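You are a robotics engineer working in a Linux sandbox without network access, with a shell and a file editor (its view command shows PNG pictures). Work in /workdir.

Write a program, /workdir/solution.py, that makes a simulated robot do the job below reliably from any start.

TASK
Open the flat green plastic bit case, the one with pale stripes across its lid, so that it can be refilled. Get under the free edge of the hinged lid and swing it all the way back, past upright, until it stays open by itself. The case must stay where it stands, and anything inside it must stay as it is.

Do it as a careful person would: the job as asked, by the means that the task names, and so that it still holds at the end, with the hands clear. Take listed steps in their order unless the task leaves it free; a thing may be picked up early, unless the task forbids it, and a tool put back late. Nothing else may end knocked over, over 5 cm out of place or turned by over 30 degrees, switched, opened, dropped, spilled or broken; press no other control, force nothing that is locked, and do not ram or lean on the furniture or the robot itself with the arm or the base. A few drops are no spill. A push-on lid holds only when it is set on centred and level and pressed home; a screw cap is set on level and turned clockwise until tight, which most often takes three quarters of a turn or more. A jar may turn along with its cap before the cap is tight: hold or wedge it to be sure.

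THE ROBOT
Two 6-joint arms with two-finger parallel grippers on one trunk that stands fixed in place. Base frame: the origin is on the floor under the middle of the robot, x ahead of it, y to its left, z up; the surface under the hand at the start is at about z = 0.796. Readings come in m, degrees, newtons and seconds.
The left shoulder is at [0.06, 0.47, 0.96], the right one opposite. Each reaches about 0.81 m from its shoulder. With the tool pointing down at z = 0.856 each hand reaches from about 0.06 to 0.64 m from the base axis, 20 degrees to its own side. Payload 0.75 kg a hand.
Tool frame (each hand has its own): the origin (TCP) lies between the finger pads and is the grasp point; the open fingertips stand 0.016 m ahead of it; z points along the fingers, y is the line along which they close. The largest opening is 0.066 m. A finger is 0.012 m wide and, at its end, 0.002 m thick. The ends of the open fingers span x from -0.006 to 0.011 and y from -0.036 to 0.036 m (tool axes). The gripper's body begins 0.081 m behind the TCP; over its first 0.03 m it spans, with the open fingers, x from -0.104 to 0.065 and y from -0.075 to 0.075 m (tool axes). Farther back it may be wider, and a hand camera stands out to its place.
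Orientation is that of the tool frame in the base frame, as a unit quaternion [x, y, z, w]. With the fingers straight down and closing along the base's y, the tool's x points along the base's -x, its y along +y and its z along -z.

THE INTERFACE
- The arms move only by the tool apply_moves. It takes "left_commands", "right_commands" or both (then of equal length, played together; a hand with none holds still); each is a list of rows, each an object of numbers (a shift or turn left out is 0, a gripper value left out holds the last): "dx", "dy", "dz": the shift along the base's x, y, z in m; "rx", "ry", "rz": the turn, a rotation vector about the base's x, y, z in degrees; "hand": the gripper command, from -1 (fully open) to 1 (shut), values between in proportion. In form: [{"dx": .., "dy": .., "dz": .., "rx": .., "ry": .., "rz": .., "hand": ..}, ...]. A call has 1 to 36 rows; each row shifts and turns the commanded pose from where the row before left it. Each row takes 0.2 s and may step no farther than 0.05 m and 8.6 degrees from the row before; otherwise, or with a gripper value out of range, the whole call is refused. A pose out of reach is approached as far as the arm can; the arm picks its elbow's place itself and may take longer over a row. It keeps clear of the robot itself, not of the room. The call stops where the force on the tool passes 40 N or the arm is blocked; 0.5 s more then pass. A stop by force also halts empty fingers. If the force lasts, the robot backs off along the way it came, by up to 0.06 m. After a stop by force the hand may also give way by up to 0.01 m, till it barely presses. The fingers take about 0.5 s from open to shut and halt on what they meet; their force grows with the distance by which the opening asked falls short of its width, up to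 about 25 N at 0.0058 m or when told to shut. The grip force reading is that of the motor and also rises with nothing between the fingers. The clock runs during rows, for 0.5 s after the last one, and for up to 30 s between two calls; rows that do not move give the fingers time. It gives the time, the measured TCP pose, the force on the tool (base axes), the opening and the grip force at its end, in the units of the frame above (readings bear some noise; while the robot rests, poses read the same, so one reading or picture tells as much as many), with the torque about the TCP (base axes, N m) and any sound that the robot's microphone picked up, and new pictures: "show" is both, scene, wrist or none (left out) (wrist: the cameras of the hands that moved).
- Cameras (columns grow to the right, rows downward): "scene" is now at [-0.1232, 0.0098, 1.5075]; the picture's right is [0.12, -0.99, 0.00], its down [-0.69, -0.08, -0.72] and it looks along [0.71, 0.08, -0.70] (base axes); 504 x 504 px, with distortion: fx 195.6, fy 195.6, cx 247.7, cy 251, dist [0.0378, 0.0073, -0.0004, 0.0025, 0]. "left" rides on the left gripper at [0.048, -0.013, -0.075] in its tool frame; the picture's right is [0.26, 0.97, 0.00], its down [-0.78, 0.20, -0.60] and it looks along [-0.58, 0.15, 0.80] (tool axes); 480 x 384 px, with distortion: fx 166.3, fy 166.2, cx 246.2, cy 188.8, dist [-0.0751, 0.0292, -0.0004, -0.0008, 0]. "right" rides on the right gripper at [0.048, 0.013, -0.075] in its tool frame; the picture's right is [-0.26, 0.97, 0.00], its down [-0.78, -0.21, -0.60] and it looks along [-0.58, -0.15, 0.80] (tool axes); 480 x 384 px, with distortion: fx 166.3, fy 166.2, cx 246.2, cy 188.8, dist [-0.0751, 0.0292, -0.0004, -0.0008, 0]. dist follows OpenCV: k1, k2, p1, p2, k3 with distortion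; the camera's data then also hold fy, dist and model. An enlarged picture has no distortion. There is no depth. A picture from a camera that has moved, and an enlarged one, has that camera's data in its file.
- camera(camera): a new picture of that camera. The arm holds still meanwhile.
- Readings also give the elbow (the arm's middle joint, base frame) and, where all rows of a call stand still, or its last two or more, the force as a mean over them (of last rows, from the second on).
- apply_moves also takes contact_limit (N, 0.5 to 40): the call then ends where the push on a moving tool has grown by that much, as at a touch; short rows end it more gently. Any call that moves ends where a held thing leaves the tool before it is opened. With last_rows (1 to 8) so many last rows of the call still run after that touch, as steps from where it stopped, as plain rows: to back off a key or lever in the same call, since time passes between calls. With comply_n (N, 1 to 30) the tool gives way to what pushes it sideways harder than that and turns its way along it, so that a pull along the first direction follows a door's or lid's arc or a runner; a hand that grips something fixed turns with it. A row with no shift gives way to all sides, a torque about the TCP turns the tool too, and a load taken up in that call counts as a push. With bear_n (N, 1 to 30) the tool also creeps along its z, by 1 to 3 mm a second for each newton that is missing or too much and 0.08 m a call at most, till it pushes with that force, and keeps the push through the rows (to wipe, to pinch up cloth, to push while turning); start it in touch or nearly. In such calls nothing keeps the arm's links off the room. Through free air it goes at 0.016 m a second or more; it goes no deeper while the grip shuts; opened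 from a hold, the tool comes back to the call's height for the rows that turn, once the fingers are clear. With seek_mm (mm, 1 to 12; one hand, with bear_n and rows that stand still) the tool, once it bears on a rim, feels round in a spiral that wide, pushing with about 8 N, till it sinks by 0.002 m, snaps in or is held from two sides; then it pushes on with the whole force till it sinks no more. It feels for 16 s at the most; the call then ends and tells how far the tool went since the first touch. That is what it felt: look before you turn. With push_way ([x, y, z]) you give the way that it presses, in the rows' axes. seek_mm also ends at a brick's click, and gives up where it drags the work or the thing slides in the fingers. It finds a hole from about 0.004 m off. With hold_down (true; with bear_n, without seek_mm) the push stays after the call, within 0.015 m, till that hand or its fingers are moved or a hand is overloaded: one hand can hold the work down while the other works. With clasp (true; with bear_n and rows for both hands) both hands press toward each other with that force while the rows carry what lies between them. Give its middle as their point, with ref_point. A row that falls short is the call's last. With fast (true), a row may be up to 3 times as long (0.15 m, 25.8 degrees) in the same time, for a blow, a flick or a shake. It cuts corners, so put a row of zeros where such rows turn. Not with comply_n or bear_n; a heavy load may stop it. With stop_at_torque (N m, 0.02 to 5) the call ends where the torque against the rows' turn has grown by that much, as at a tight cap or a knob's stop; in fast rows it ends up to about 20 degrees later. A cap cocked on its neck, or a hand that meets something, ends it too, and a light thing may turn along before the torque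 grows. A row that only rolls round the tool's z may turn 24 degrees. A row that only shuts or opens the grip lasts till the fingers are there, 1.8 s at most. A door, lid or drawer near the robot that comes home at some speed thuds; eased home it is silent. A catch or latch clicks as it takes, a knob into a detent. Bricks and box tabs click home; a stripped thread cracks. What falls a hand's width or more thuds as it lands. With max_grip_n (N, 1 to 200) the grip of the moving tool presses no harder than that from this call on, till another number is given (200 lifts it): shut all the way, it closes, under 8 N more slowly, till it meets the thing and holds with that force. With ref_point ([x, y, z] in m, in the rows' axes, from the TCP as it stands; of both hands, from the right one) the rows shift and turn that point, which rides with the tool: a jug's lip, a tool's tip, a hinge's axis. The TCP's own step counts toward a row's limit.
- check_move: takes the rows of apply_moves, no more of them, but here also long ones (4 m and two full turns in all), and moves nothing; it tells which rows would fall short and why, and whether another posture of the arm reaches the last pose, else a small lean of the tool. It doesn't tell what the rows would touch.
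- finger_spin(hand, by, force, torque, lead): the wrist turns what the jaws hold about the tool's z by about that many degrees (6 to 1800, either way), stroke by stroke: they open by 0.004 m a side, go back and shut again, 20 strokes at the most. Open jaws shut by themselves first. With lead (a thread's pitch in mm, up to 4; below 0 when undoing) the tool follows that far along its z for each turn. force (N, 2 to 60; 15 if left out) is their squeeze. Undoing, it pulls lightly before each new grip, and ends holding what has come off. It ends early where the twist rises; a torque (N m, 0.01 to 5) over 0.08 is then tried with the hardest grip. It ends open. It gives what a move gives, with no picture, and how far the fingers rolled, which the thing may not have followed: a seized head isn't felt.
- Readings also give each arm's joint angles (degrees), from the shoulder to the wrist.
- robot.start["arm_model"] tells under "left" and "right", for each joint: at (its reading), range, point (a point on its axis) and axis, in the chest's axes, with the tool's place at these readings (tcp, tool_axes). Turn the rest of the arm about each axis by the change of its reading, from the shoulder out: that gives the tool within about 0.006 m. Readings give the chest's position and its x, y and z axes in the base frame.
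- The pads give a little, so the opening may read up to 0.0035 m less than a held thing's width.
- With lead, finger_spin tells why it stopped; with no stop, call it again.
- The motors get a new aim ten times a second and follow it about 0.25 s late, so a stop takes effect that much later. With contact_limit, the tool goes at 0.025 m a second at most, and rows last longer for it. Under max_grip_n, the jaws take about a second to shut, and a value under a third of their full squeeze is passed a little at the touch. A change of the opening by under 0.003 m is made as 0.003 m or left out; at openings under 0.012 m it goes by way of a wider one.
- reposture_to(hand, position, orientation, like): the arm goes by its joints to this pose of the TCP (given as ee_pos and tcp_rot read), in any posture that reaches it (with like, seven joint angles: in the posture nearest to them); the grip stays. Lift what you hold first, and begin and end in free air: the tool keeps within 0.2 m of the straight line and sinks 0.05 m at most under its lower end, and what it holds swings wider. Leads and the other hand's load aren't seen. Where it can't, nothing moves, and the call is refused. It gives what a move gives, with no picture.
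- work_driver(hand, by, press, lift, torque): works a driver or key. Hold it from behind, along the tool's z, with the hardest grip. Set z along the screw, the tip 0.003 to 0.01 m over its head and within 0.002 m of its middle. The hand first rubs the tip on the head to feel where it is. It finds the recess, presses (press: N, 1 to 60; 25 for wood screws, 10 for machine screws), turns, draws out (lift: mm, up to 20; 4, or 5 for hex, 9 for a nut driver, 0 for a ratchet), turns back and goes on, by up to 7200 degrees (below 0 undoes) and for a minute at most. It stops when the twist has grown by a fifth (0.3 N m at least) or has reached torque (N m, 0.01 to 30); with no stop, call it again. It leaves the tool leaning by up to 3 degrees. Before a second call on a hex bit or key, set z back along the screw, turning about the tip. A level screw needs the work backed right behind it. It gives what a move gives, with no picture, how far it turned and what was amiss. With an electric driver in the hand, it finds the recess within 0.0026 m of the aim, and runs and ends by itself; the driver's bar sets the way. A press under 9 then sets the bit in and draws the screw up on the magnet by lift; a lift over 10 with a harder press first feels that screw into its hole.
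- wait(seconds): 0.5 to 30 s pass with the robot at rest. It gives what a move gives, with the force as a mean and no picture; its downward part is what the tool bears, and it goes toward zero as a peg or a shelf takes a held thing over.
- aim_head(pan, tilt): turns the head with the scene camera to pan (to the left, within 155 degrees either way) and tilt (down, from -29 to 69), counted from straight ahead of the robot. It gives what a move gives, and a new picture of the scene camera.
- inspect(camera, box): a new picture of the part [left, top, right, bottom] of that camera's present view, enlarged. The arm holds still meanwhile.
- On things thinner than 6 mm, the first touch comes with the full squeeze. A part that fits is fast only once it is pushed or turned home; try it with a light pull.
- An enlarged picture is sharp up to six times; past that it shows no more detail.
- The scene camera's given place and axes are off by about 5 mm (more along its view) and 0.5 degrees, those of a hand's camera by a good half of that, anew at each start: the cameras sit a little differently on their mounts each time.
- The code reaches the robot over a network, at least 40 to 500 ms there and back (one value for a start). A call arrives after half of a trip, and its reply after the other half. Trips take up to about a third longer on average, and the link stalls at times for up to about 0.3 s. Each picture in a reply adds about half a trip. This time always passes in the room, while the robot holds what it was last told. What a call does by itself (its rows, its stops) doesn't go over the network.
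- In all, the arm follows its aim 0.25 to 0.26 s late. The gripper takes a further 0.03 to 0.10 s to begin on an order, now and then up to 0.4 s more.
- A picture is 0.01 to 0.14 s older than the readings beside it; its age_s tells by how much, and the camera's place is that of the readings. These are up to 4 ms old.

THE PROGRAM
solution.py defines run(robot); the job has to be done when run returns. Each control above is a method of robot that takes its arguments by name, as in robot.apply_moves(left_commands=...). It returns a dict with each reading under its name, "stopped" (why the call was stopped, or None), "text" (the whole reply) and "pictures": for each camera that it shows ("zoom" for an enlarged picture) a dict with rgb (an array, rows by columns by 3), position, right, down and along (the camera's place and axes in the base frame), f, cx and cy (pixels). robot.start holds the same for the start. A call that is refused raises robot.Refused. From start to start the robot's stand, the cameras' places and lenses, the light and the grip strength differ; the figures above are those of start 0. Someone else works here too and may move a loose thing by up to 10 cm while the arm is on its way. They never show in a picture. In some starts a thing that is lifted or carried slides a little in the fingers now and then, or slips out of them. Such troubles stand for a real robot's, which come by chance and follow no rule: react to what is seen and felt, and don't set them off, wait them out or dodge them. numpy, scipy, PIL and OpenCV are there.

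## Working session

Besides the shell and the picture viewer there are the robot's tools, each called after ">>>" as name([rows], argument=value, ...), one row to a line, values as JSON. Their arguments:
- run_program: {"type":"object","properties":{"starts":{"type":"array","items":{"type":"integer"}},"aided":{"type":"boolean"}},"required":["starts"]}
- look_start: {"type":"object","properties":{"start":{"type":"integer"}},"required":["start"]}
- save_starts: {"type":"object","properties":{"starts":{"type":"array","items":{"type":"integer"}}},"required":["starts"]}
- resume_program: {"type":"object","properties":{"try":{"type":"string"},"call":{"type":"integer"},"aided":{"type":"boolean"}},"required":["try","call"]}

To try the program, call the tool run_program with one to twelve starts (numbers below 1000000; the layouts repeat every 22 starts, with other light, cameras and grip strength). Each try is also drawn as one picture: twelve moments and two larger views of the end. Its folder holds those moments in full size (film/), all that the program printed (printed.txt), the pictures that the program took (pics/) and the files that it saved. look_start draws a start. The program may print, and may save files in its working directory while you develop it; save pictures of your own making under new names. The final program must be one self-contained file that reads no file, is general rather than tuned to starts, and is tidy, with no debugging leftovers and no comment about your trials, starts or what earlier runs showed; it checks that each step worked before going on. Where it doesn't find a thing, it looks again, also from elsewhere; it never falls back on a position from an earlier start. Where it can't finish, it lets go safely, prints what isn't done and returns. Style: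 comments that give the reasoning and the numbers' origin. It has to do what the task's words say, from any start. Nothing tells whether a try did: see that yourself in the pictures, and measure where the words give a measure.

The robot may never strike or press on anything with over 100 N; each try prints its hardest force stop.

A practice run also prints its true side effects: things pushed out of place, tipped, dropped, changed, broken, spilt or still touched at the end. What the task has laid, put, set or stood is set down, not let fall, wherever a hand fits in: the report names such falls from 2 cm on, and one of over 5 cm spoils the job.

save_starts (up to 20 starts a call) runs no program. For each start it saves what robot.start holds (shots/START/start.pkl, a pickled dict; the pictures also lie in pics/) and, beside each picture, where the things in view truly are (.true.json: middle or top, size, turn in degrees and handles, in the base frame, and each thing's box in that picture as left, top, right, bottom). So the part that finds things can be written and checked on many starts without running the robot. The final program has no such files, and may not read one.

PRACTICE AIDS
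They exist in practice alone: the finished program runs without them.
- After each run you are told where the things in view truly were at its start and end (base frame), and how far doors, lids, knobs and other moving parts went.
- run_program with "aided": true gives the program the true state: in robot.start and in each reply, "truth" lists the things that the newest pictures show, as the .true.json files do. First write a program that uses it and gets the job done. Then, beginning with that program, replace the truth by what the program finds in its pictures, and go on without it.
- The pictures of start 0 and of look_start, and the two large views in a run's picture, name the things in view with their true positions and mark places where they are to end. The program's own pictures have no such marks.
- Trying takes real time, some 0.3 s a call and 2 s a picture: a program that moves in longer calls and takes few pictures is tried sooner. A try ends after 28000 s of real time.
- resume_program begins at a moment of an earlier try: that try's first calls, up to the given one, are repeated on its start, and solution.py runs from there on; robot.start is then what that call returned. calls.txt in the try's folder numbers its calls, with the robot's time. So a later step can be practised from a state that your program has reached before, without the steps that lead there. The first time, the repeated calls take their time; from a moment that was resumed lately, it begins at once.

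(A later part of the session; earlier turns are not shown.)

```bash
cd /workdir && cat core.py
```

```text
"""Open the green bit case.

The case is loose and light, its hinge holds the lid wherever it is left, and the arms' force
readings are far too coarse to feel either. So all is done by sight, by fitting a model of the
case to pictures. One hand puts its open fingers under the lid's free edge and carries the lid
round the hinge, steered by its own camera. The other hand holds still at the side, and its camera
measures the lid's angle, so that the swing ends at the stop and doesn't shove the case.

Lengths are in m and angles in degrees, unless a comment says otherwise.
"""
from typing import NamedTuple

import cv2
import numpy as np
from scipy.spatial.transform import Rotation

# ------------------------------------------------------------------------------------- the case
# Its frame: the origin is the middle of the hinge, x runs from the free edge to the hinge, z is
# up. The blocks (on the lid?, green?, low corner, high corner) are in mm with the lid shut, as
# measured from close pictures of the 130 x 105 mm case. The lid's window is clear and left out.
BLOCKS = [
    (False, True, (-129.5, -52.5, -16.5), (-1.3, -50.5, -0.9)),   # the tray's four walls
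    (False, True, (-129.5, 50.5, -16.5), (-1.3, 52.5, -0.9)),
    (False, True, (-129.5, -52.5, -16.5), (-127.5, 52.5, -0.9)),
    (False, True, (-3.3, -52.5, -16.5), (-1.3, 52.5, -0.9)),
    (False, False, (-127.5, -50.5, -16.5), (-3.3, 50.5, -12.5)),  # its dark floor
    (True, True, (-130.0, -52.3, 0.9), (-1.5, -47.4, 9.1)),       # the lid's four bars
    (True, True, (-130.0, 47.4, 0.9), (-1.5, 52.3, 9.1)),
    (True, True, (-129.4, -47.4, 0.9), (-120.4, 47.4, 9.1)),
    (True, True, (-5.7, -47.4, 0.9), (-1.5, 47.4, 9.1)),
    (True, True, (-133.3, -25.0, -2.1), (-129.0, 25.0, 5.0)),     # the tab on the free edge
    (True, True, (-72.9, -19.1, 9.1), (-58.0, 21.8, 9.6)),        # the label on the window
    (True, False, (-102.0, -52.3, 9.1), (-76.5, 52.3, 9.6)),      # the pale stripes
    (True, False, (-44.0, -52.3, 9.1), (-15.0, 52.3, 9.6)),
    (True, False, (-9.0, -52.3, 9.1), (0.0, 52.3, 9.6)),
]
TRAY_MIDDLE = np.array([-0.065, 0.0, 0.0])
CASE_MIDDLE = np.array([-0.055, 0.0, 0.05])  # of the room that tray and lid take during the swing
CASE_RADIUS = 0.13                           # about that point
HINGE_Z = 0.796 + 0.018                      # the counter's given height and the tray's depth
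LID_STOP = 100.0                             # the hinge goes no farther

# ------------------------------------------------------------------------------------ the robot
SIDE = {"left": 1, "right": -1}
TIP = np.array([0.0, 0.0, 0.016])            # the fingertips, in the tool frame (given)
# Points round one open finger, in the tool frame: their outline covers it in the hand's picture.
FINGER = np.array([(0.008, 0.032, 0.017), (-0.007, 0.032, 0.017), (0.008, 0.037, 0.017),
                   (0.021, 0.033, -0.035), (0.016, 0.056, -0.025), (-0.024, 0.032, -0.040),
                   (-0.020, 0.070, -0.045), (0.014, 0.090, -0.050), (-0.045, 0.035, -0.085)])

# ------------------------------------------------------------------------------------- the plan
# The fingers' lean from straight down. Flatter, the hand's body (0.065 m under the tool's axis)
# would near the counter; steeper, the fingers would wedge the case away instead of lifting the lid.
PITCH = 55.0
# The fingertips' distance from the hinge. They are then 0.02 m in from the free edge, and at
# 0.033 m to either side of the middle they stay clear of what props the lid there.
RADIUS = 0.110
# The tips go in this far below the lid: 0.019 m, about the middle of the gap over the tray's rim.
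UNDER = 10.0
SWING_STEP = 7.0      # 0.013 m between two looks, less than the tips' hold under the edge
OPEN_ENOUGH = 99.4    # the stop, less twice the side view's error of 0.3 degrees


class Trouble(Exception):
    """A step didn't work; the hands back off and the job may be begun anew."""


def turn(axis, degrees):
    return Rotation.from_euler(axis, degrees, degrees=True).as_matrix()


def tool_axes(pitch, heading=0.0):
    """The tool, leaning by pitch from straight down toward heading, its fingers side by side."""
    return turn("z", heading) @ turn("y", 180 - pitch)


def on_arc(angle):
    """The point of the fingertips' arc at that angle over the tray, in the case's frame."""
    return turn("y", angle) @ [-RADIUS, 0.0, 0.0]


class Case(NamedTuple):
    """The case's pose in the base frame, as one camera has it, and the lid's angle."""
    axes: np.ndarray
    hinge: np.ndarray
    lid: float

    def to_base(self, points):
        return np.asarray(points) @ self.axes.T + self.hinge

    def to_own(self, points):
        return (np.asarray(points) - self.hinge) @ self.axes

    def place(self, points, on_lid):
        """Model points in the base frame, those of the lid swung up."""
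        return self.to_base(np.where(on_lid[:, None], points @ turn("y", self.lid).T, points))

    def nudged(self, by):
        """Shifted by by[:3] mm, turned about the tray's middle by by[3:6], the lid by by[6]."""
        axes = Rotation.from_rotvec(by[3:6], degrees=True).as_matrix() @ self.axes
        hinge = self.hinge + (self.axes - axes) @ TRAY_MIDDLE + by[:3] / 1000
        return Case(axes, hinge, self.lid + by[6])

    def with_lids(self, angles):
        return [self._replace(lid=float(angle)) for angle in angles]


# --------------------------------------------------------------------------------------- seeing
def edge_samples():
    """Points 3 mm apart on the green blocks' edges, the edges' ways, and which are on the lid."""
    points, ways, on_lids = [], [], []
    for on_lid, green, low, high in BLOCKS:
        spare = 2 if on_lid else 9  # mm left out at each end: the tray's corners are round
        for a in range(3):
            count = int((high[a] - low[a] - 2 * spare) / 3)
            if not green or count < 2:
                continue
            b, c = (a + 1) % 3, (a + 2) % 3
            for at in [(u, v) for u in (low[b], high[b]) for v in (low[c], high[c])]:
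                line = np.empty((count, 3))
                line[:, a] = np.linspace(low[a] + spare, high[a] - spare, count)
                line[:, [b, c]] = at
                points.append(line / 1000)
                ways.append(np.tile(np.eye(3)[a], (count, 1)))
                on_lids.append(np.full(count, on_lid))
    return np.vstack(points), np.vstack(ways), np.concatenate(on_lids)


EDGE_POINTS, EDGE_WAYS, EDGE_ON_LID = edge_samples()


def cast(case, eye, rays):
    """For each ray from eye: whether it meets a green block first, and how far it gets."""
    green_first, depth = np.zeros(len(rays), bool), np.full(len(rays), np.inf)
    frames = {False: case.axes, True: case.axes @ turn("y", case.lid)}
    local = {key: ((eye - case.hinge) @ axes * 1000, 1e-3 / (rays @ axes + 1e-12).T)
             for key, axes in frames.items()}
    for on_lid, green, low, high in BLOCKS:
        origin, inverse = local[on_lid]
        to_low, to_high = (low - origin)[:, None] * inverse, (high - origin)[:, None] * inverse
        enter, leave = np.minimum(to_low, to_high).max(0), np.maximum(to_low, to_high).min(0)
        hit = (enter < leave) & (enter > 0) & (enter < depth)
        green_first[hit], depth[hit] = green, enter[hit]
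    return green_first, depth


class View:
    """A picture with its camera. Given the tool's pose, a hand's own fingers are masked out."""

    def __init__(self, picture, tool=None):
        self.eye = np.asarray(picture["position"], float)
        self.axes = np.array([picture["right"], picture["down"], picture["along"]], float).T
        self.f = picture["f"]
        self.lens = np.array([[self.f, 0, picture["cx"]],
                              [0, picture.get("fy", self.f), picture["cy"]], [0, 0, 1.0]])
        self.dist = np.asarray(picture.get("dist", np.zeros(5)), float)
        rgb = cv2.GaussianBlur(picture["rgb"].astype(np.float32), (0, 0), 0.7)
        self.height, self.width = rgb.shape[:2]
        # The green excess mixes evenly across a blurred edge, so it tells where the edge is. Its
        # share of the brightness is the same in light and shade, so it tells what is green: about
        # 0.5 on the plastic and under 0.1 on tiles, stripes and fingers. The 15 tames dark grain.
        self.excess = rgb[..., 1] - np.maximum(rgb[..., 0], rgb[..., 2])
        self.share = self.excess / (rgb[..., 1] + 15)
        self.green = self.share > 0.22
        hidden = np.zeros(self.green.shape, np.uint8)
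        if tool is not None:
            tcp, axes = tool
            for side in (1, -1):
                pixels = self.project(FINGER * [1, side, 1] @ axes.T + tcp)
                hull = cv2.convexHull(pixels.round().astype(np.int32))
                cv2.fillConvexPoly(hidden, hull, 1)
                # A margin of 0.04 rad on the outside, for the play in the camera's mount.
                cv2.polylines(hidden, [hull], True, 1, int(0.08 * self.f))
        self.hidden = hidden > 0

    def project(self, points):
        seen = (np.atleast_2d(points) - self.eye) @ self.axes
        x, y = (seen[:, :2] / np.maximum(seen[:, 2:], 0.01)).T
        k1, k2, p1, p2, k3 = self.dist
        r2 = x * x + y * y
        gain = 1 + r2 * (k1 + r2 * (k2 + r2 * k3))
        bent = np.c_[x * gain + 2 * p1 * x * y + p2 * (r2 + 2 * x * x),
                     y * gain + 2 * p2 * x * y + p1 * (r2 + 2 * y * y)]
        return bent * self.lens.diagonal()[:2] + self.lens[:2, 2]

    def rays(self, pixels):
        flat = cv2.undistortPoints(np.asarray(pixels, float).reshape(-1, 1, 2), self.lens, self.dist)
        rays = np.c_[flat[:, 0], np.ones(len(flat))] @ self.axes.T
        return rays / np.linalg.norm(rays, axis=1, keepdims=True)

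    def box_round(self, point, radius):
        """The box, of the picture's own shape, that holds a ball round the point."""
        size = np.array([self.width, self.height])
        part = 2 * radius * self.f / ((point - self.eye) @ self.axes[:, 2]) / size.min()
        half = size * np.clip(part, 1 / 6, 1) / 2  # enlarging is sharp up to six times
        middle = np.clip(self.project(point)[0], half, size - half)
        return [int(value) for value in (*(middle - half), *(middle + half))]


def by_overlap(view, guesses, slack):
    """The guesses, each swung about the eye by up to slack so that its green lies best on the
    picture's green, the best first."""
    cell = 3  # pixels; the lid's bars are no thinner than this in any view that is used
    grid = np.stack(np.meshgrid(np.arange(1, view.width, cell), np.arange(1, view.height, cell)), -1)
    rays = view.rays(grid)
    votes = np.where(view.hidden, 0, np.where(view.green, 1, -1)).astype(np.float32)
    pad = int(view.f * np.radians(slack) / cell)
    votes = np.pad(votes[1::cell, 1::cell], pad)
    scored = []
    for case in guesses:
        drawn = cast(case, view.eye, rays)[0].reshape(grid.shape[:2])
        if drawn.any():
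            soft = cv2.GaussianBlur(drawn.astype(np.float32), (0, 0), 0.7)
            _, score, _, at = cv2.minMaxLoc(cv2.matchTemplate(votes, soft, cv2.TM_CCORR))
            middle = grid[drawn].mean(0)
            old, new = view.rays([middle, middle + (np.array(at) - pad) * cell])
            swing = Rotation.from_rotvec(np.cross(old, new)).as_matrix()
            hinge = view.eye + swing @ (case.hinge - view.eye)
            scored.append((score, Case(swing @ case.axes, hinge, case.lid)))
    return [case for _, case in sorted(scored, key=lambda pair: -pair[0])]


def outline(view, case):
    """The edge samples that should show as a border of green: their numbers, their pixels and
    the ways out of the green."""
    points = case.place(EDGE_POINTS, EDGE_ON_LID)
    pixels = view.project(points)
    inside = ((pixels > 4) & (pixels < [view.width - 5, view.height - 5])).all(1)
    which = np.flatnonzero(inside & ((points - view.eye) @ view.axes[:, 2] > 0.02))
    which = which[~view.hidden[pixels[which, 1].astype(int), pixels[which, 0].astype(int)]]
    pixels = pixels[which]
    if not len(which):
        return which, pixels, pixels
    ahead = case.place(EDGE_POINTS[which] + 0.001 * EDGE_WAYS[which], EDGE_ON_LID[which])
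    across = (view.project(ahead) - pixels) @ [[0, 1], [-1, 0]]
    across /= np.linalg.norm(across, axis=1, keepdims=True) + 1e-9
    (green_a, depth_a), (green_b, depth_b), (wide_a, _), (wide_b, _) = (
        cast(case, view.eye, view.rays(pixels + step * across)) for step in (0.15, -0.15, 2, -2))
    # Green on one side alone, for 2 pixels at least; the sample's own block, with none before it.
    distance = np.linalg.norm(points[which] - view.eye, axis=1)
    keep = ((green_a != green_b) & (wide_a == green_a) & (wide_b == green_b)
            & (np.where(green_a, depth_a, depth_b) < distance + 0.004)
            & (np.minimum(depth_a, depth_b) > distance - 0.004))
    across[green_a] *= -1
    return which[keep], pixels[keep], across[keep]


def borders(view, pixels, across, reach):
    """Whether the green ends within reach pixels of each pixel, and how far across it does."""
    steps = np.arange(-reach - 2, reach + 2.1, 0.5)
    line = (pixels[:, None] + steps[:, None] * across[:, None]).astype(np.float32)
    excess, share = (cv2.remap(image, line, None, cv2.INTER_LINEAR, borderMode=cv2.BORDER_REPLICATE)
                     for image in (view.excess, view.share))
    steps, drop = steps[4:-4], excess[:, 3:-5] - excess[:, 5:-3]
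    # Green 2 pixels before and clearly less so 2 pixels after, at a peak over the grain's 2 levels.
    ends = (share[:, :-8] > 0.2) & (share[:, 8:] < 0.6 * share[:, :-8]) & (drop > 2)
    ends[:, [0, -1]] = False
    ends[:, 1:-1] &= (drop[:, 1:-1] >= drop[:, :-2]) & (drop[:, 1:-1] > drop[:, 2:])
    merit = ends * np.sqrt(np.abs(drop)) * np.exp(-(steps / reach) ** 2)
    best = np.clip(merit.argmax(1), 1, len(steps) - 2)
    before, peak, after = (drop[np.arange(len(drop)), best + i] for i in (-1, 0, 1))
    vertex = np.clip((before - after) / (before - 2 * peak + after - 1e-6), -1, 1) / 4
    return ends.any(1), steps[best] + vertex


def refine(view, case, spread):
    """Draw the model's outline onto the picture's borders by robust least squares. spread is how
    far the guess may be off, as in Case.nudged. Gives the case and the share of outline matched."""
    stiffness, moved = np.asarray(spread, float) ** -2, np.zeros(7)
    for reach in (16, 16, 12, 12, 8, 8, 5, 5, 3, 3):
        which, pixels, across = outline(view, case)
        if len(which) < 50:  # under 0.15 m of outline doesn't pin the case down
            return case, 0.0
        found, offset = borders(view, pixels, across, reach)
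        shifts = [view.project(case.nudged(by).place(EDGE_POINTS[which], EDGE_ON_LID[which])) - pixels
                  for by in 0.1 * np.eye(7)]
        slope = np.stack([(shift * across).sum(1) / 0.1 for shift in shifts], 1)
        by = np.zeros(7)
        for scale in reach / 5 * np.array([3, 2, 1, 1, 1]):
            weight = found / (1 + ((offset - slope @ by) / scale) ** 2) / (3 * scale) ** 2
            by = np.linalg.solve(slope.T @ (weight[:, None] * slope) + np.diag(stiffness),
                                 slope.T @ (weight * offset) - stiffness * moved)
        case, moved = case.nudged(by), moved + by
    return case, np.mean(found & (np.abs(offset - slope @ by) < 1.5))


def fit(view, guesses, slack, lid_spread=5.0, needs=0.5):
    """The case in the view, starting from the likeliest guesses, or None if it isn't there. A
    camera's given pose may be off by about 15 mm and 5 degrees (the wrist's error, given)."""
    spread = [15, 15, 15, 5, 5, 5, lid_spread]
    fits = [refine(view, case, spread) for case in by_overlap(view, guesses, slack)[:3]]
    case, matched = max(fits, key=lambda pair: pair[1], default=(None, 0.0))
    # The case stands level, so a lean of twice the wrist's error marks a false fit.
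    return case if matched >= needs and case.axes[2, 2] > np.cos(np.radians(12)) else None


def green_spots(view):
    """The places on the counter, within the arms' reach, where there is as much green as the case
    would show: the four largest."""
    joined = cv2.dilate(view.green.astype(np.uint8), np.ones((5, 5), np.uint8))  # across stripes
    count, labels = cv2.connectedComponents(joined)
    spots = []
    for label in range(1, count):
        pixels = np.argwhere((labels == label) & view.green)[:, ::-1]
        ray = view.rays(pixels.mean(0))[0]
        distance = (HINGE_Z + 0.02 - view.eye[2]) / min(ray[2], -1e-3)
        place, area = view.eye + distance * ray, len(pixels) * (distance / view.f) ** 2
        if area > 0.0008 and 0.1 < place[0] < 0.8 and abs(place[1]) < 0.6:  # it shows about 0.005 m2
            spots.append((area, place))
    return [place for _, place in sorted(spots, key=lambda pair: -pair[0])[:4]]


# --------------------------------------------------------------------------------------- acting
class Hand:
    """One arm and its camera, with the case as that camera has it.

    Hand and camera share the wrist's error of up to 0.02 m. A goal that is taken from this
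    camera's fit is therefore right for this hand's readings, though both are off in the room.
    """

    def __init__(self, robot, name):
        self.robot, self.name, self.side = robot, name, SIDE[name]
        self.case = self.view = None
        self.read(robot.start)

    def read(self, reply):
        self.tcp = np.array(reply[f"{self.name}_ee_pos"])
        self.axes = Rotation.from_quat(reply[f"{self.name}_tcp_rot"]).as_matrix()
        if self.name in reply.get("pictures", {}):
            self.view = View(reply["pictures"][self.name], (self.tcp, self.axes))

    @property
    def tip(self):
        return self.tcp + self.axes @ TIP

    def move(self, tip, axes=None, stride=0.03, look=True):
        """Take the fingertips straight to tip, open, by stride a row. The rows cover what the
        readings still lack, so one move after another takes up the joints' slack."""
        axes = self.axes if axes is None else axes
        shift = tip - axes @ TIP - self.tcp
        spin = Rotation.from_matrix(axes @ self.axes.T).as_rotvec(degrees=True)
        count = int(min(35, 1 + max(np.linalg.norm(shift) / stride, np.linalg.norm(spin) / 7)))
        row = dict(zip(("dx", "dy", "dz", "rx", "ry", "rz"), (np.r_[shift, spin] / count).tolist()))
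        rows = [{**row, "hand": -1}] * count + [{"hand": -1}]  # the still row lets the arm catch up
        reply = self.robot.apply_moves(**{f"{self.name}_commands": rows},
                                       show="wrist" if look else "none")
        self.read(reply)
        if reply["stopped"]:
            raise Trouble(f"the {self.name} hand was stopped: {reply['stopped']}")

    def park(self):
        """High up and to its own side, where it hides nothing from the head's camera."""
        self.move(np.array([0.28, 0.28 * self.side, 1.05]), tool_axes(0), look=False)

    def find(self, view, lids, slack, **options):
        """Fit the case near where this camera had it, trying these angles of the lid."""
        case = fit(view, self.case.with_lids(lids), slack, **options)
        if case is None:
            raise Trouble(f"the {self.name} camera doesn't see the case where it was")
        self.case = case

    def tips_at(self):
        """The fingertips' angle over the tray, and their distance from the arc."""
        tip = self.case.to_own(self.tip)
        angle = np.degrees(np.arctan2(tip[2], -tip[0]))
        return angle, np.linalg.norm(tip - on_arc(angle))


class Job:
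    def __init__(self, robot):
        self.robot = robot
        self.hands = [Hand(robot, name) for name in SIDE]
        self.lifter = self.watcher = None
        self.at_lid = False  # whether the fingers may be under the lid

    def spot_case(self, picture):
        """The case in a picture of the head's camera, at any heading and lid angle, or None."""
        view = View(picture)
        for place in green_spots(view):
            reply = self.robot.inspect(camera="scene", box=view.box_round(place, 0.15))
            guesses = []
            for heading in range(-180, 180, 15):
                axes = turn("z", heading)
                hinge = np.r_[place[:2], HINGE_Z] - axes @ TRAY_MIDDLE
                guesses += Case(axes, hinge, 0.0).with_lids([0, 20, 40, 60, 80, 100])
            case = fit(View(reply["pictures"]["zoom"]), guesses, 5, lid_spread=10, needs=0.6)
            if case is not None:
                return case
        return None

    def find_case(self):
        """Look for the case; failing that, with the hands out of the way and the head turned."""
        case = self.spot_case(self.robot.camera(camera="scene")["pictures"]["scene"])
        if case is not None:
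            return case
        for hand in self.hands:
            hand.park()
        for pan in (0, 30, -30):
            case = self.spot_case(self.robot.aim_head(pan=pan, tilt=50)["pictures"]["scene"])
            if case is not None:
                return case
        raise Trouble("the case is nowhere to be seen")

    def post_watcher(self, case):
        """Set the watching hand beside the case, so that it looks nearly along the hinge. From
        0.17 m aside it is clear of the other hand's body (0.075 m) and sees the case over its
        fingers."""
        hand = self.watcher
        hand.case = case
        hand.move(case.to_base([-0.05, 0.17 * hand.side, 0.19]),
                  case.axes @ tool_axes(45, -90 * hand.side))
        hand.find(hand.view, [case.lid], 12)

    def watch_lid(self, rise=0.0):
        """The lid's angle, from an enlarged side view. It may have risen by about rise, or fallen."""
        hand = self.watcher
        box = hand.view.box_round(hand.case.to_base(CASE_MIDDLE), CASE_RADIUS)
        view = View(self.robot.inspect(camera=hand.name, box=box)["pictures"]["zoom"],
                    (hand.tcp, hand.axes))
        hand.find(view, np.arange(12, min(hand.case.lid + rise + 9, LID_STOP + 4), 3), 2)
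        return hand.case.lid

    def bring_tips(self, goal, lid, within, stride, square=False):
        """Bring the lifting fingertips to goal (in the case's frame), looking after each move;
        with square, the hand is also squared up to the case as its camera sees it."""
        hand = self.lifter
        for _ in range(5):
            axes = hand.case.axes @ tool_axes(PITCH) if square else None
            hand.move(hand.case.to_base(goal), axes, stride)
            hand.find(hand.view, [lid], 8, lid_spread=1)
            if np.linalg.norm(hand.case.to_own(hand.tip) - goal) < within:
                return
            square = False
        raise Trouble("the fingers don't get to their place at the lid's edge")

    def get_under_lid(self, case):
        hand = self.lifter
        lid = self.watch_lid()
        if lid < 15:  # the gap must take the fingers' 0.012 m with as much again to spare
            raise Trouble("the lid lies too low to get the fingers under it")
        goal = on_arc(lid - UNDER)
        back = turn("y", 20) @ [-1.0, 0.0, 0.0]  # the way in slopes as the propped lid does
        # First look from 0.06 m higher and 0.02 m farther off: clear even with the readings' error.
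        hand.case = case
        hand.move(case.to_base(goal + 0.08 * back + [0, 0, 0.06]), case.axes @ tool_axes(PITCH - 10))
        hand.find(hand.view, [lid], 12, lid_spread=1)
        self.bring_tips(goal + 0.06 * back, lid, 0.006, 0.015, square=True)
        self.bring_tips(goal + 0.03 * back, lid, 0.004, 0.008)
        self.at_lid = True
        self.bring_tips(goal, lid, 0.004, 0.006)

    def swing_lid(self):
        """Carry the lid round the hinge, a step and a look at a time, up to its stop."""
        hand = self.lifter
        lid = self.watch_lid()
        stood = self.watcher.case
        for _ in range(40):
            angle, astray = hand.tips_at()
            if lid < LID_STOP - SWING_STEP:
                # A joint that reverses sticks for a while, and the tips leave the arc. Then the
                # step is shortened, down to a fifth at 0.006 m, and serves to bring them back.
                step = SWING_STEP * np.interp(astray, [0.002, 0.006], [1.0, 0.2])
                start = hand.case.to_base(on_arc(angle))
            else:
                # Sliding the tips along the lid would swing it too, so near the stop they aren't.
                step, start = SWING_STEP, hand.tip
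            step = min(step, 0.7 * (LID_STOP + 0.5 - lid))  # ease the lid onto its stop
            shift = hand.case.axes @ (on_arc(angle + step) - on_arc(angle))
            hand.move(start + shift, stride=0.005)
            lid = self.watch_lid(step)
            pushed = stood.to_own(self.watcher.case.hinge)[0]
            if lid >= OPEN_ENOUGH:
                return
            if abs(pushed) > 0.005:
                raise Trouble("the case slides instead of the lid")
            hand.find(hand.view, [lid], 6, lid_spread=0.5)
            angle, astray = hand.tips_at()
            if angle > lid + 15 or astray > 0.018:
                raise Trouble("the fingers aren't under the lid")
        raise Trouble("the lid doesn't get to its stop")

    def let_go(self):
        """Draw the fingers back, away from the lid's inside. As the joints reverse, the hand sags
        by up to 0.025 m, so the way rises by as much."""
        if self.at_lid:
            hand = self.lifter
            self.at_lid = False
            hand.move(hand.tip + hand.case.axes @ [-0.09, 0.0, 0.05], stride=0.025, look=False)

    def attempt(self):
        case = self.find_case()
        # The arm on the case's side lifts: the other one would be at full stretch.
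        self.lifter, self.watcher = self.hands[::1 if case.hinge[1] > 0.015 else -1]
        self.post_watcher(case)
        if self.watch_lid() < OPEN_ENOUGH - 1:
            self.get_under_lid(case)
            self.swing_lid()
            self.let_go()
            self.robot.wait(seconds=1.5)
        lid = self.watch_lid()
        if lid < OPEN_ENOUGH - 1:
            raise Trouble(f"the lid stays at {lid:.0f} degrees, short of its stop")
        return lid

    def clear_hands(self):
        for step in [self.let_go] + [hand.park for hand in self.hands]:
            try:
                step()
            except (Trouble, self.robot.Refused) as trouble:
                print(f"While clearing the hands: {trouble}.")


def run(robot):
    job = Job(robot)
    for _ in range(4):  # someone may move the case meanwhile, so each attempt looks for it anew
        try:
            lid = job.attempt()
        except (Trouble, robot.Refused) as trouble:
            print(f"Backing off: {trouble}.")
            job.clear_hands()
        else:
            job.clear_hands()
            print(f"Done: the lid stands open by itself at {lid:.0f} degrees.")
            return
    print("Not done: the lid of the bit case isn't swung all the way back.")
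```

```bash
cd /workdir && cat dev/wrap.py dev/summ.py && ls runs
```

```text
# ---------------- development wrapper: logging only
import pickle as _pk, time as _time
_run=run; _fit=fit; _refine=refine; _LOG=[]; _T={}
def refine(view,case,spread):
    c,m=_refine(view,case,spread); _T.setdefault('m',[]).append(round(float(m),2)); return c,m
def fit(view,guesses,slack,**k):
    _T['m']=[]; t=_time.time(); c=_fit(view,guesses,slack,**k)
    s=f"  fit {_T.get('cam')} m={_T['m']} "
    if c is not None: s+=f"H={(c.hinge*1e3).round(1).tolist()} r={Rotation.from_matrix(c.axes).as_rotvec(degrees=True).round(1).tolist()} lid={c.lid:.1f}"
    else: s+='FAILED'
    print(s,f'{_time.time()-t:.1f}s')
    return c
_find=Hand.find
def _f(self,view,lids,slack,**k):
    _T['cam']=self.name
    _find(self,view,lids,slack,**k)
    if view is self.view:
        t=self.case.to_own(self.tip); print(f'     tip {(t*1e3).round(1).tolist()} r={np.hypot(t[0],t[2])*1e3:.1f} ang={self.tips_at()[0]:.1f}')
    _T['cam']='scene'
Hand.find=_f
class _Proxy:
    def __init__(s,r): s.r=r; s.start=r.start; s.Refused=r.Refused; s.last=None
    def __getattr__(s,n):
        def f(**k):
            o=getattr(s.r,n)(**k)
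            _LOG.append((n,k,{a:b for a,b in o.items() if a!='pictures'}))
            if n=='apply_moves':
                h='left' if 'left_commands' in k else 'right'
                d=np.sum([[r.get(a,0) for a in('dx','dy','dz')] for r in k[h+'_commands']],0)
                print(f"move {h} t={o['clock']} by {(d*1e3).round(1).tolist()} at {o[h+'_ee_pos']} |F|={np.linalg.norm(o[h+'_wrist_force']):.0f}",o['stopped'] or '',*[l for l in o['text'].split('\n') if any(w in l for w in('reach','sound','hear','thud','click','short'))])
            tr=o.get('truth')
            if tr:
                tr=tr if isinstance(tr,list) else tr['things']; x=''
                for t in sorted(tr,key=lambda t:t['name']):
                    if 'case lid' in t['name']: x+=f" lid {t['now']}"
                    elif 'bit case' in t['name'] or 'spool' in t['name']: x+=f" {t['centre']} {t.get('yaw')} {t.get('tilt')}"
                if x!=s.last: print('  TRUE'+x); s.last=x
            return o
        return f
def run(robot):
    _T['cam']='scene'
    try: _run(_Proxy(robot))
    finally: _pk.dump((_LOG,{k:v for k,v in robot.start.items() if k!='pictures'}),open('log.pkl','wb'))
import sys,re,glob,numpy as np
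for d in sys.argv[1:]:
    L=open(d+'/printed.txt').read().split('\n')
    tr=[l for l in L if 'TRUE' in l and l.count('[')==2 and 'lid' in l]
    def P(l): 
        v=[float(x) for x in re.findall(r'-?\d+\.?\d*',l)]; return v
    s=d[5:]+': '
    if tr:
        V=np.array([P(l) for l in tr]); s+=f"lid {V[-1,0]} case0 {V[0,1:3]} d {((V[-1,1:3]-V[0,1:3])*1e3).round()} yaw {V[-1,4]-V[0,4]:.0f} tiltmax {V[:,5].max():.0f} spool {((V[-1,6:8]-V[-1,1:3]-V[0,6:8]+V[0,1:3])*1e3).round()} "
    m={}
    for l in L:
        g=re.match(r'  fit (\w+) m=\[(.*?)\]',l)
        if g and g[2]: m.setdefault(g[1],[]).append(max(map(float,g[2].split(','))))
    s+=' '.join(f'{k}:{min(v):.2f}' for k,v in m.items())
    tips=np.array([[float(x) for x in re.findall(r'-?\d+\.?\d*',l)] for l in L if l.startswith('     tip')]).reshape(-1,5)
    t=tips[tips[:,3]<135]
    if len(t): s+=f' r {t[:,3].min():.0f}-{t[:,3].max():.0f} y {np.abs(t[:,1]).max():.0f}'
    F=[int(x) for x in re.findall(r'\|F\|=(\d+)','\n'.join(L))]
    if F: s+=f' F {max(F)} moves {len(F)}'
    w=[re.search(r'lid=(\S+)',l)[1] for l in L if l.startswith('  fit') and 'lid=' in l]
    if w: s+=' est '+w[-1]
    print(s)
    for l in L:
        if l.startswith(('Back','Not','While','Trace')) or (l.startswith('move') and not re.search(r'\|F\|=\d+\s*$',l)): print('     ',l[:220])
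002_start1
004_start0
005_start0
006_start0
007_start0
008_start1
008_start16
008_start17
008_start2
008_start3
008_start7
```

```bash
cd /workdir && python3 dev/summ.py runs/008_start* ; cut -c1-190 runs/008_start3/printed.txt | grep -n -B28 -A30 Backing | head -120
```

```text
008_start1: lid 99.7 case0 [0.35 0.05] d [0. 0.] yaw 0 tiltmax 0 spool [1. 0.] scene:0.87 right:0.71 left:0.62 r 106-117 y 3 F 18 moves 27 est 99.8
008_start16: lid 100.0 case0 [0.35 0.  ] d [2. 0.] yaw -1 tiltmax 3 spool [-0.  0.] scene:0.96 left:0.74 right:0.60 r 109-114 y 3 F 19 moves 24 est 100.0
008_start17: lid 99.4 case0 [0.35 0.05] d [0. 0.] yaw 0 tiltmax 0 spool [ 1. -1.] scene:0.89 right:0.70 left:0.59 r 106-116 y 4 F 20 moves 32 est 99.5
008_start2: lid 100.0 case0 [0.35 0.  ] d [0. 0.] yaw 0 tiltmax 0 spool [1. 0.] scene:0.96 left:0.68 right:0.62 r 106-116 y 3 F 22 moves 27 est 99.9
008_start3: lid 99.9 case0 [0.4 0. ] d [0. 0.] yaw 0 tiltmax 0 spool [1. 0.] scene:0.97 left:0.72 right:0.49 r 107-117 y 2 F 23 moves 47 est 99.8
      Backing off: the right camera doesn't see the case where it was.
      Backing off: the right camera doesn't see the case where it was.
      Backing off: the right camera doesn't see the case where it was.
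008_start7: lid 99.6 case0 [0.35 0.05] d [0. 0.] yaw 0 tiltmax 0 spool [1. 0.] scene:0.94 right:0.72 left:0.64 r 106-118 y 4 F 20 moves 27 est 99.9
1-  TRUE lid 21.3 [0.4, 0.0, 0.805] -90.0 0 [0.392, 0.013, 0.822] -90.0 0
2-  fit scene m=[0.97, 0.34, 0.39] H=[467.1, 1.3, 811.6] r=[-0.1, -0.4, 0.5] lid=21.2 9.0s
3-move left t=9.5 by [94.5, 29.7, -34.3] at [0.4106, 0.1843, 1.013] |F|=14 
4-  fit left m=[0.79] H=[457.4, -5.6, 817.4] r=[-1.7, 1.5, -2.6] lid=21.2 0.1s
5-     tip [-59.9, 170.6, 188.1] r=197.4 ang=72.3
6-  fit left m=[0.84, 0.84, 0.83] H=[458.5, -4.7, 818.2] r=[-1.3, 0.7, -2.2] lid=21.4 0.4s
7-  fit left m=[0.83, 0.83, 0.83] H=[458.5, -4.9, 818.2] r=[-1.4, 0.7, -2.2] lid=21.4 0.4s
8-move right t=13.4 by [0.6, 103.2, -151.9] at [0.2719, -0.0031, 0.9354] |F|=7 
9-  fit right m=[0.94] H=[472.7, -15.1, 804.7] r=[0.5, 0.4, -2.8] lid=21.1 0.1s
10-     tip [-190.6, 3.9, 118.2] r=224.3 ang=31.8
11-move right t=15.7 by [24.1, -3.8, -78.0] at [0.2935, -0.0061, 0.857] |F|=6 
12-  fit right m=[0.49] FAILED 0.1s
13:Backing off: the right camera doesn't see the case where it was.
14-move left t=19.9 by [-130.6, 95.7, 53.0] at [0.2848, 0.2794, 1.0612] |F|=7 
15-move right t=23.1 by [-13.5, -273.9, 209.0] at [0.2825, -0.2789, 1.0578] |F|=8 
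16-  fit right m=[0.98, 0.98, 0.38] H=[467.6, 1.2, 811.2] r=[-0.1, -0.5, 0.5] lid=21.2 7.5s
17-move left t=32.5 by [129.5, -96.9, -49.6] at [0.4099, 0.1834, 1.0162] |F|=14 
18-  fit left m=[0.81] H=[458.2, -4.6, 818.8] r=[-1.8, 1.3, -2.6] lid=21.2 0.1s
19-     tip [-60.5, 168.0, 190.5] r=199.9 ang=72.4
20-  fit left m=[0.83, 0.83, 0.83] H=[459.0, -4.9, 818.3] r=[-1.4, 0.6, -2.2] lid=21.4 0.6s
21-  fit left m=[0.85, 0.84, 0.83] H=[458.9, -4.8, 818.4] r=[-1.4, 0.6, -2.2] lid=21.4 0.4s
22-move right t=37.1 by [-10.3, 278.7, -127.8] at [0.2719, -0.0049, 0.934] |F|=16 
23-  fit right m=[0.95] H=[472.1, -15.1, 803.9] r=[0.7, 1.0, -2.7] lid=20.9 0.1s
24-     tip [-191.2, 3.1, 115.5] r=223.3 ang=31.1
25-move right t=39.5 by [24.1, -2.6, -75.4] at [0.2942, -0.0043, 0.8617] |F|=7 
26-  fit right m=[0.53] H=[475.4, -15.1, 805.3] r=[1.5, 1.7, -2.0] lid=21.6 0.1s
27-     tip [-169.7, 5.5, 42.0] r=174.9 ang=13.9
28-move right t=40.8 by [5.3, -5.7, 0.0] at [0.299, -0.01, 0.8564] |F|=9 
29-  fit right m=[0.52] H=[474.8, -15.5, 806.3] r=[1.4, 1.5, -2.3] lid=21.5 0.1s
30-     tip [-163.9, -0.6, 36.5] r=167.9 ang=12.6
31-move right t=42.7 by [27.8, -0.4, -5.1] at [0.3269, -0.0138, 0.8537] |F|=16 
32-  fit right m=[0.59] H=[474.8, -14.6, 807.4] r=[1.3, 1.3, -2.5] lid=21.4 0.1s
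33-     tip [-135.6, -4.8, 34.0] r=139.8 ang=14.1
34-move right t=44.0 by [-0.2, 4.9, -1.8] at [0.3282, -0.0075, 0.8528] |F|=18 
35-  fit right m=[0.54] H=[474.7, -14.4, 807.0] r=[1.2, 1.4, -2.5] lid=21.5 0.1s
36-     tip [-134.5, 1.2, 33.1] r=138.6 ang=13.8
37-move right t=46.1 by [26.4, -2.2, -12.0] at [0.3522, -0.0106, 0.84] |F|=17 
38-  fit right m=[0.49] FAILED 0.1s
39:Backing off: the right camera doesn't see the case where it was.
40-move right t=48.2 by [-88.7, 2.9, 52.2] at [0.2673, -0.0057, 0.8773] |F|=20 
41-move left t=52.1 by [-129.9, 96.6, 49.8] at [0.2829, 0.278, 1.0631] |F|=9 
42-move right t=55.4 by [12.7, -274.3, 188.7] at [0.2808, -0.276, 1.0762] |F|=7 
43-  fit right m=[0.97, 0.38, 0.34] H=[467.3, 1.3, 811.2] r=[-0.1, -0.4, 0.5] lid=21.2 5.5s
44-move left t=64.8 by [131.5, -95.6, -51.2] at [0.4111, 0.1827, 1.0154] |F|=15 
45-  fit left m=[0.8] H=[458.1, -4.3, 818.8] r=[-2.0, 1.6, -2.8] lid=21.1 0.1s
46-     tip [-60.8, 166.5, 189.8] r=199.3 ang=72.2
47-  fit left m=[0.83, 0.84, 0.83] H=[458.9, -4.8, 818.2] r=[-1.4, 0.6, -2.2] lid=21.4 0.5s
48-  fit left m=[0.82, 0.82, 0.82] H=[458.8, -5.1, 817.8] r=[-1.4, 0.6, -2.2] lid=21.6 0.4s
49-move right t=69.4 by [-8.5, 275.7, -145.6] at [0.2711, -0.0053, 0.935] |F|=17 
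50-  fit right m=[0.96] H=[472.4, -16.1, 803.6] r=[0.3, 1.1, -3.3] lid=21.0 0.2s
51-     tip [-192.3, 0.9, 116.6] r=224.9 ang=31.2
52-move right t=71.8 by [25.3, -1.0, -76.2] at [0.2949, -0.0064, 0.8603] |F|=11 
53-  fit right m=[0.49] FAILED 0.1s
54:Backing off: the right camera doesn't see the case where it was.
55-move left t=76.0 by [-131.1, 97.3, 50.6] at [0.2837, 0.2788, 1.061] |F|=8 
56-move right t=79.3 by [-14.9, -273.6, 205.7] at [0.283, -0.2744, 1.0597] |F|=8 
57-  fit right m=[0.98, 0.37, 0.32] H=[467.4, 1.2, 811.2] r=[-0.1, -0.4, 0.5] lid=21.2 5.9s
58-move left t=88.5 by [130.6, -96.3, -49.3] at [0.4113, 0.185, 1.0167] |F|=15 
59-  fit left m=[0.8] H=[458.0, -4.7, 818.5] r=[-1.8, 1.2, -2.5] lid=21.3 0.1s
60-     tip [-58.8, 170.0, 191.3] r=200.1 ang=72.9
61-  fit left m=[0.84, 0.84, 0.84] H=[458.8, -5.0, 818.3] r=[-1.4, 0.6, -2.2] lid=21.5 0.8s
62-  fit left m=[0.84, 0.83, 0.84] H=[458.9, -4.7, 818.5] r=[-1.4, 0.6, -2.2] lid=21.4 0.4s
63-move right t=93.2 by [-10.8, 274.2, -129.5] at [0.2711, -0.0069, 0.9342] |F|=16 
64-  fit right m=[0.96] H=[472.6, -16.3, 804.1] r=[0.2, 1.0, -3.3] lid=21.0 0.3s
65-     tip [-192.2, -1.0, 115.8] r=224.4 ang=31.1
66-move right t=95.6 by [25.3, 0.7, -75.7] at [0.2942, -0.0065, 0.8593] |F|=16 
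67-  fit right m=[0.51] H=[474.8, -15.2, 805.7] r=[1.4, 1.7, -2.0] lid=21.5 0.1s
68-     tip [-169.1, 3.1, 39.2] r=173.5 ang=13.0
69-move right t=96.9 by [4.8, -3.3, 2.9] at [0.299, -0.0078, 0.86] |F|=5 
70-  fit right m=[0.55] H=[474.6, -15.7, 806.5] r=[1.3, 1.4, -2.3] lid=21.5 0.1s
71-     tip [-163.7, 1.5, 40.2] r=168.6 ang=13.8
72-move right t=98.8 by [27.4, -2.4, -8.9] at [0.3261, -0.0118, 0.8539] |F|=15 
73-  fit right m=[0.55] H=[475.1, -14.9, 807.1] r=[1.1, 1.2, -2.6] lid=21.6 0.2s
74-     tip [-136.8, -3.3, 34.6] r=141.1 ang=14.2
75-move right t=100.1 by [0.9, 3.3, -2.5] at [0.3275, -0.009, 0.8506] |F|=17 
76-  fit right m=[0.53] H=[474.6, -15.0, 807.1] r=[1.1, 1.3, -2.7] lid=21.5 0.2s
77-     tip [-135.0, -0.6, 31.0] r=138.5 ang=13.0
78-move right t=102.2 by [27.0, -0.5, -9.9] at [0.354, -0.0093, 0.8403] |F|=13 
79-  fit right m=[0.52] H=[474.9, -14.4, 807.5] r=[1.0, 1.3, -3.3] lid=21.6 0.1s
80-     tip [-108.5, -1.5, 20.9] r=110.5 ang=10.9
81-  fit left m=[0.8, 0.8, 0.8] H=[458.7, -5.2, 818.1] r=[-1.5, 0.9, -2.5] lid=21.4 0.5s
82-move right t=104.7 by [4.2, 1.1, 12.8] at [0.357, -0.0082, 0.8426] |F|=10 
83-  TRUE lid 23.6 [0.4, 0.0, 0.805] -90.0 0 [0.393, 0.013, 0.822] -90.0 0
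84-  TRUE lid 23.7 [0.4, 0.0, 0.805] -90.0 0 [0.393, 0.013, 0.822] -90.0 0
```

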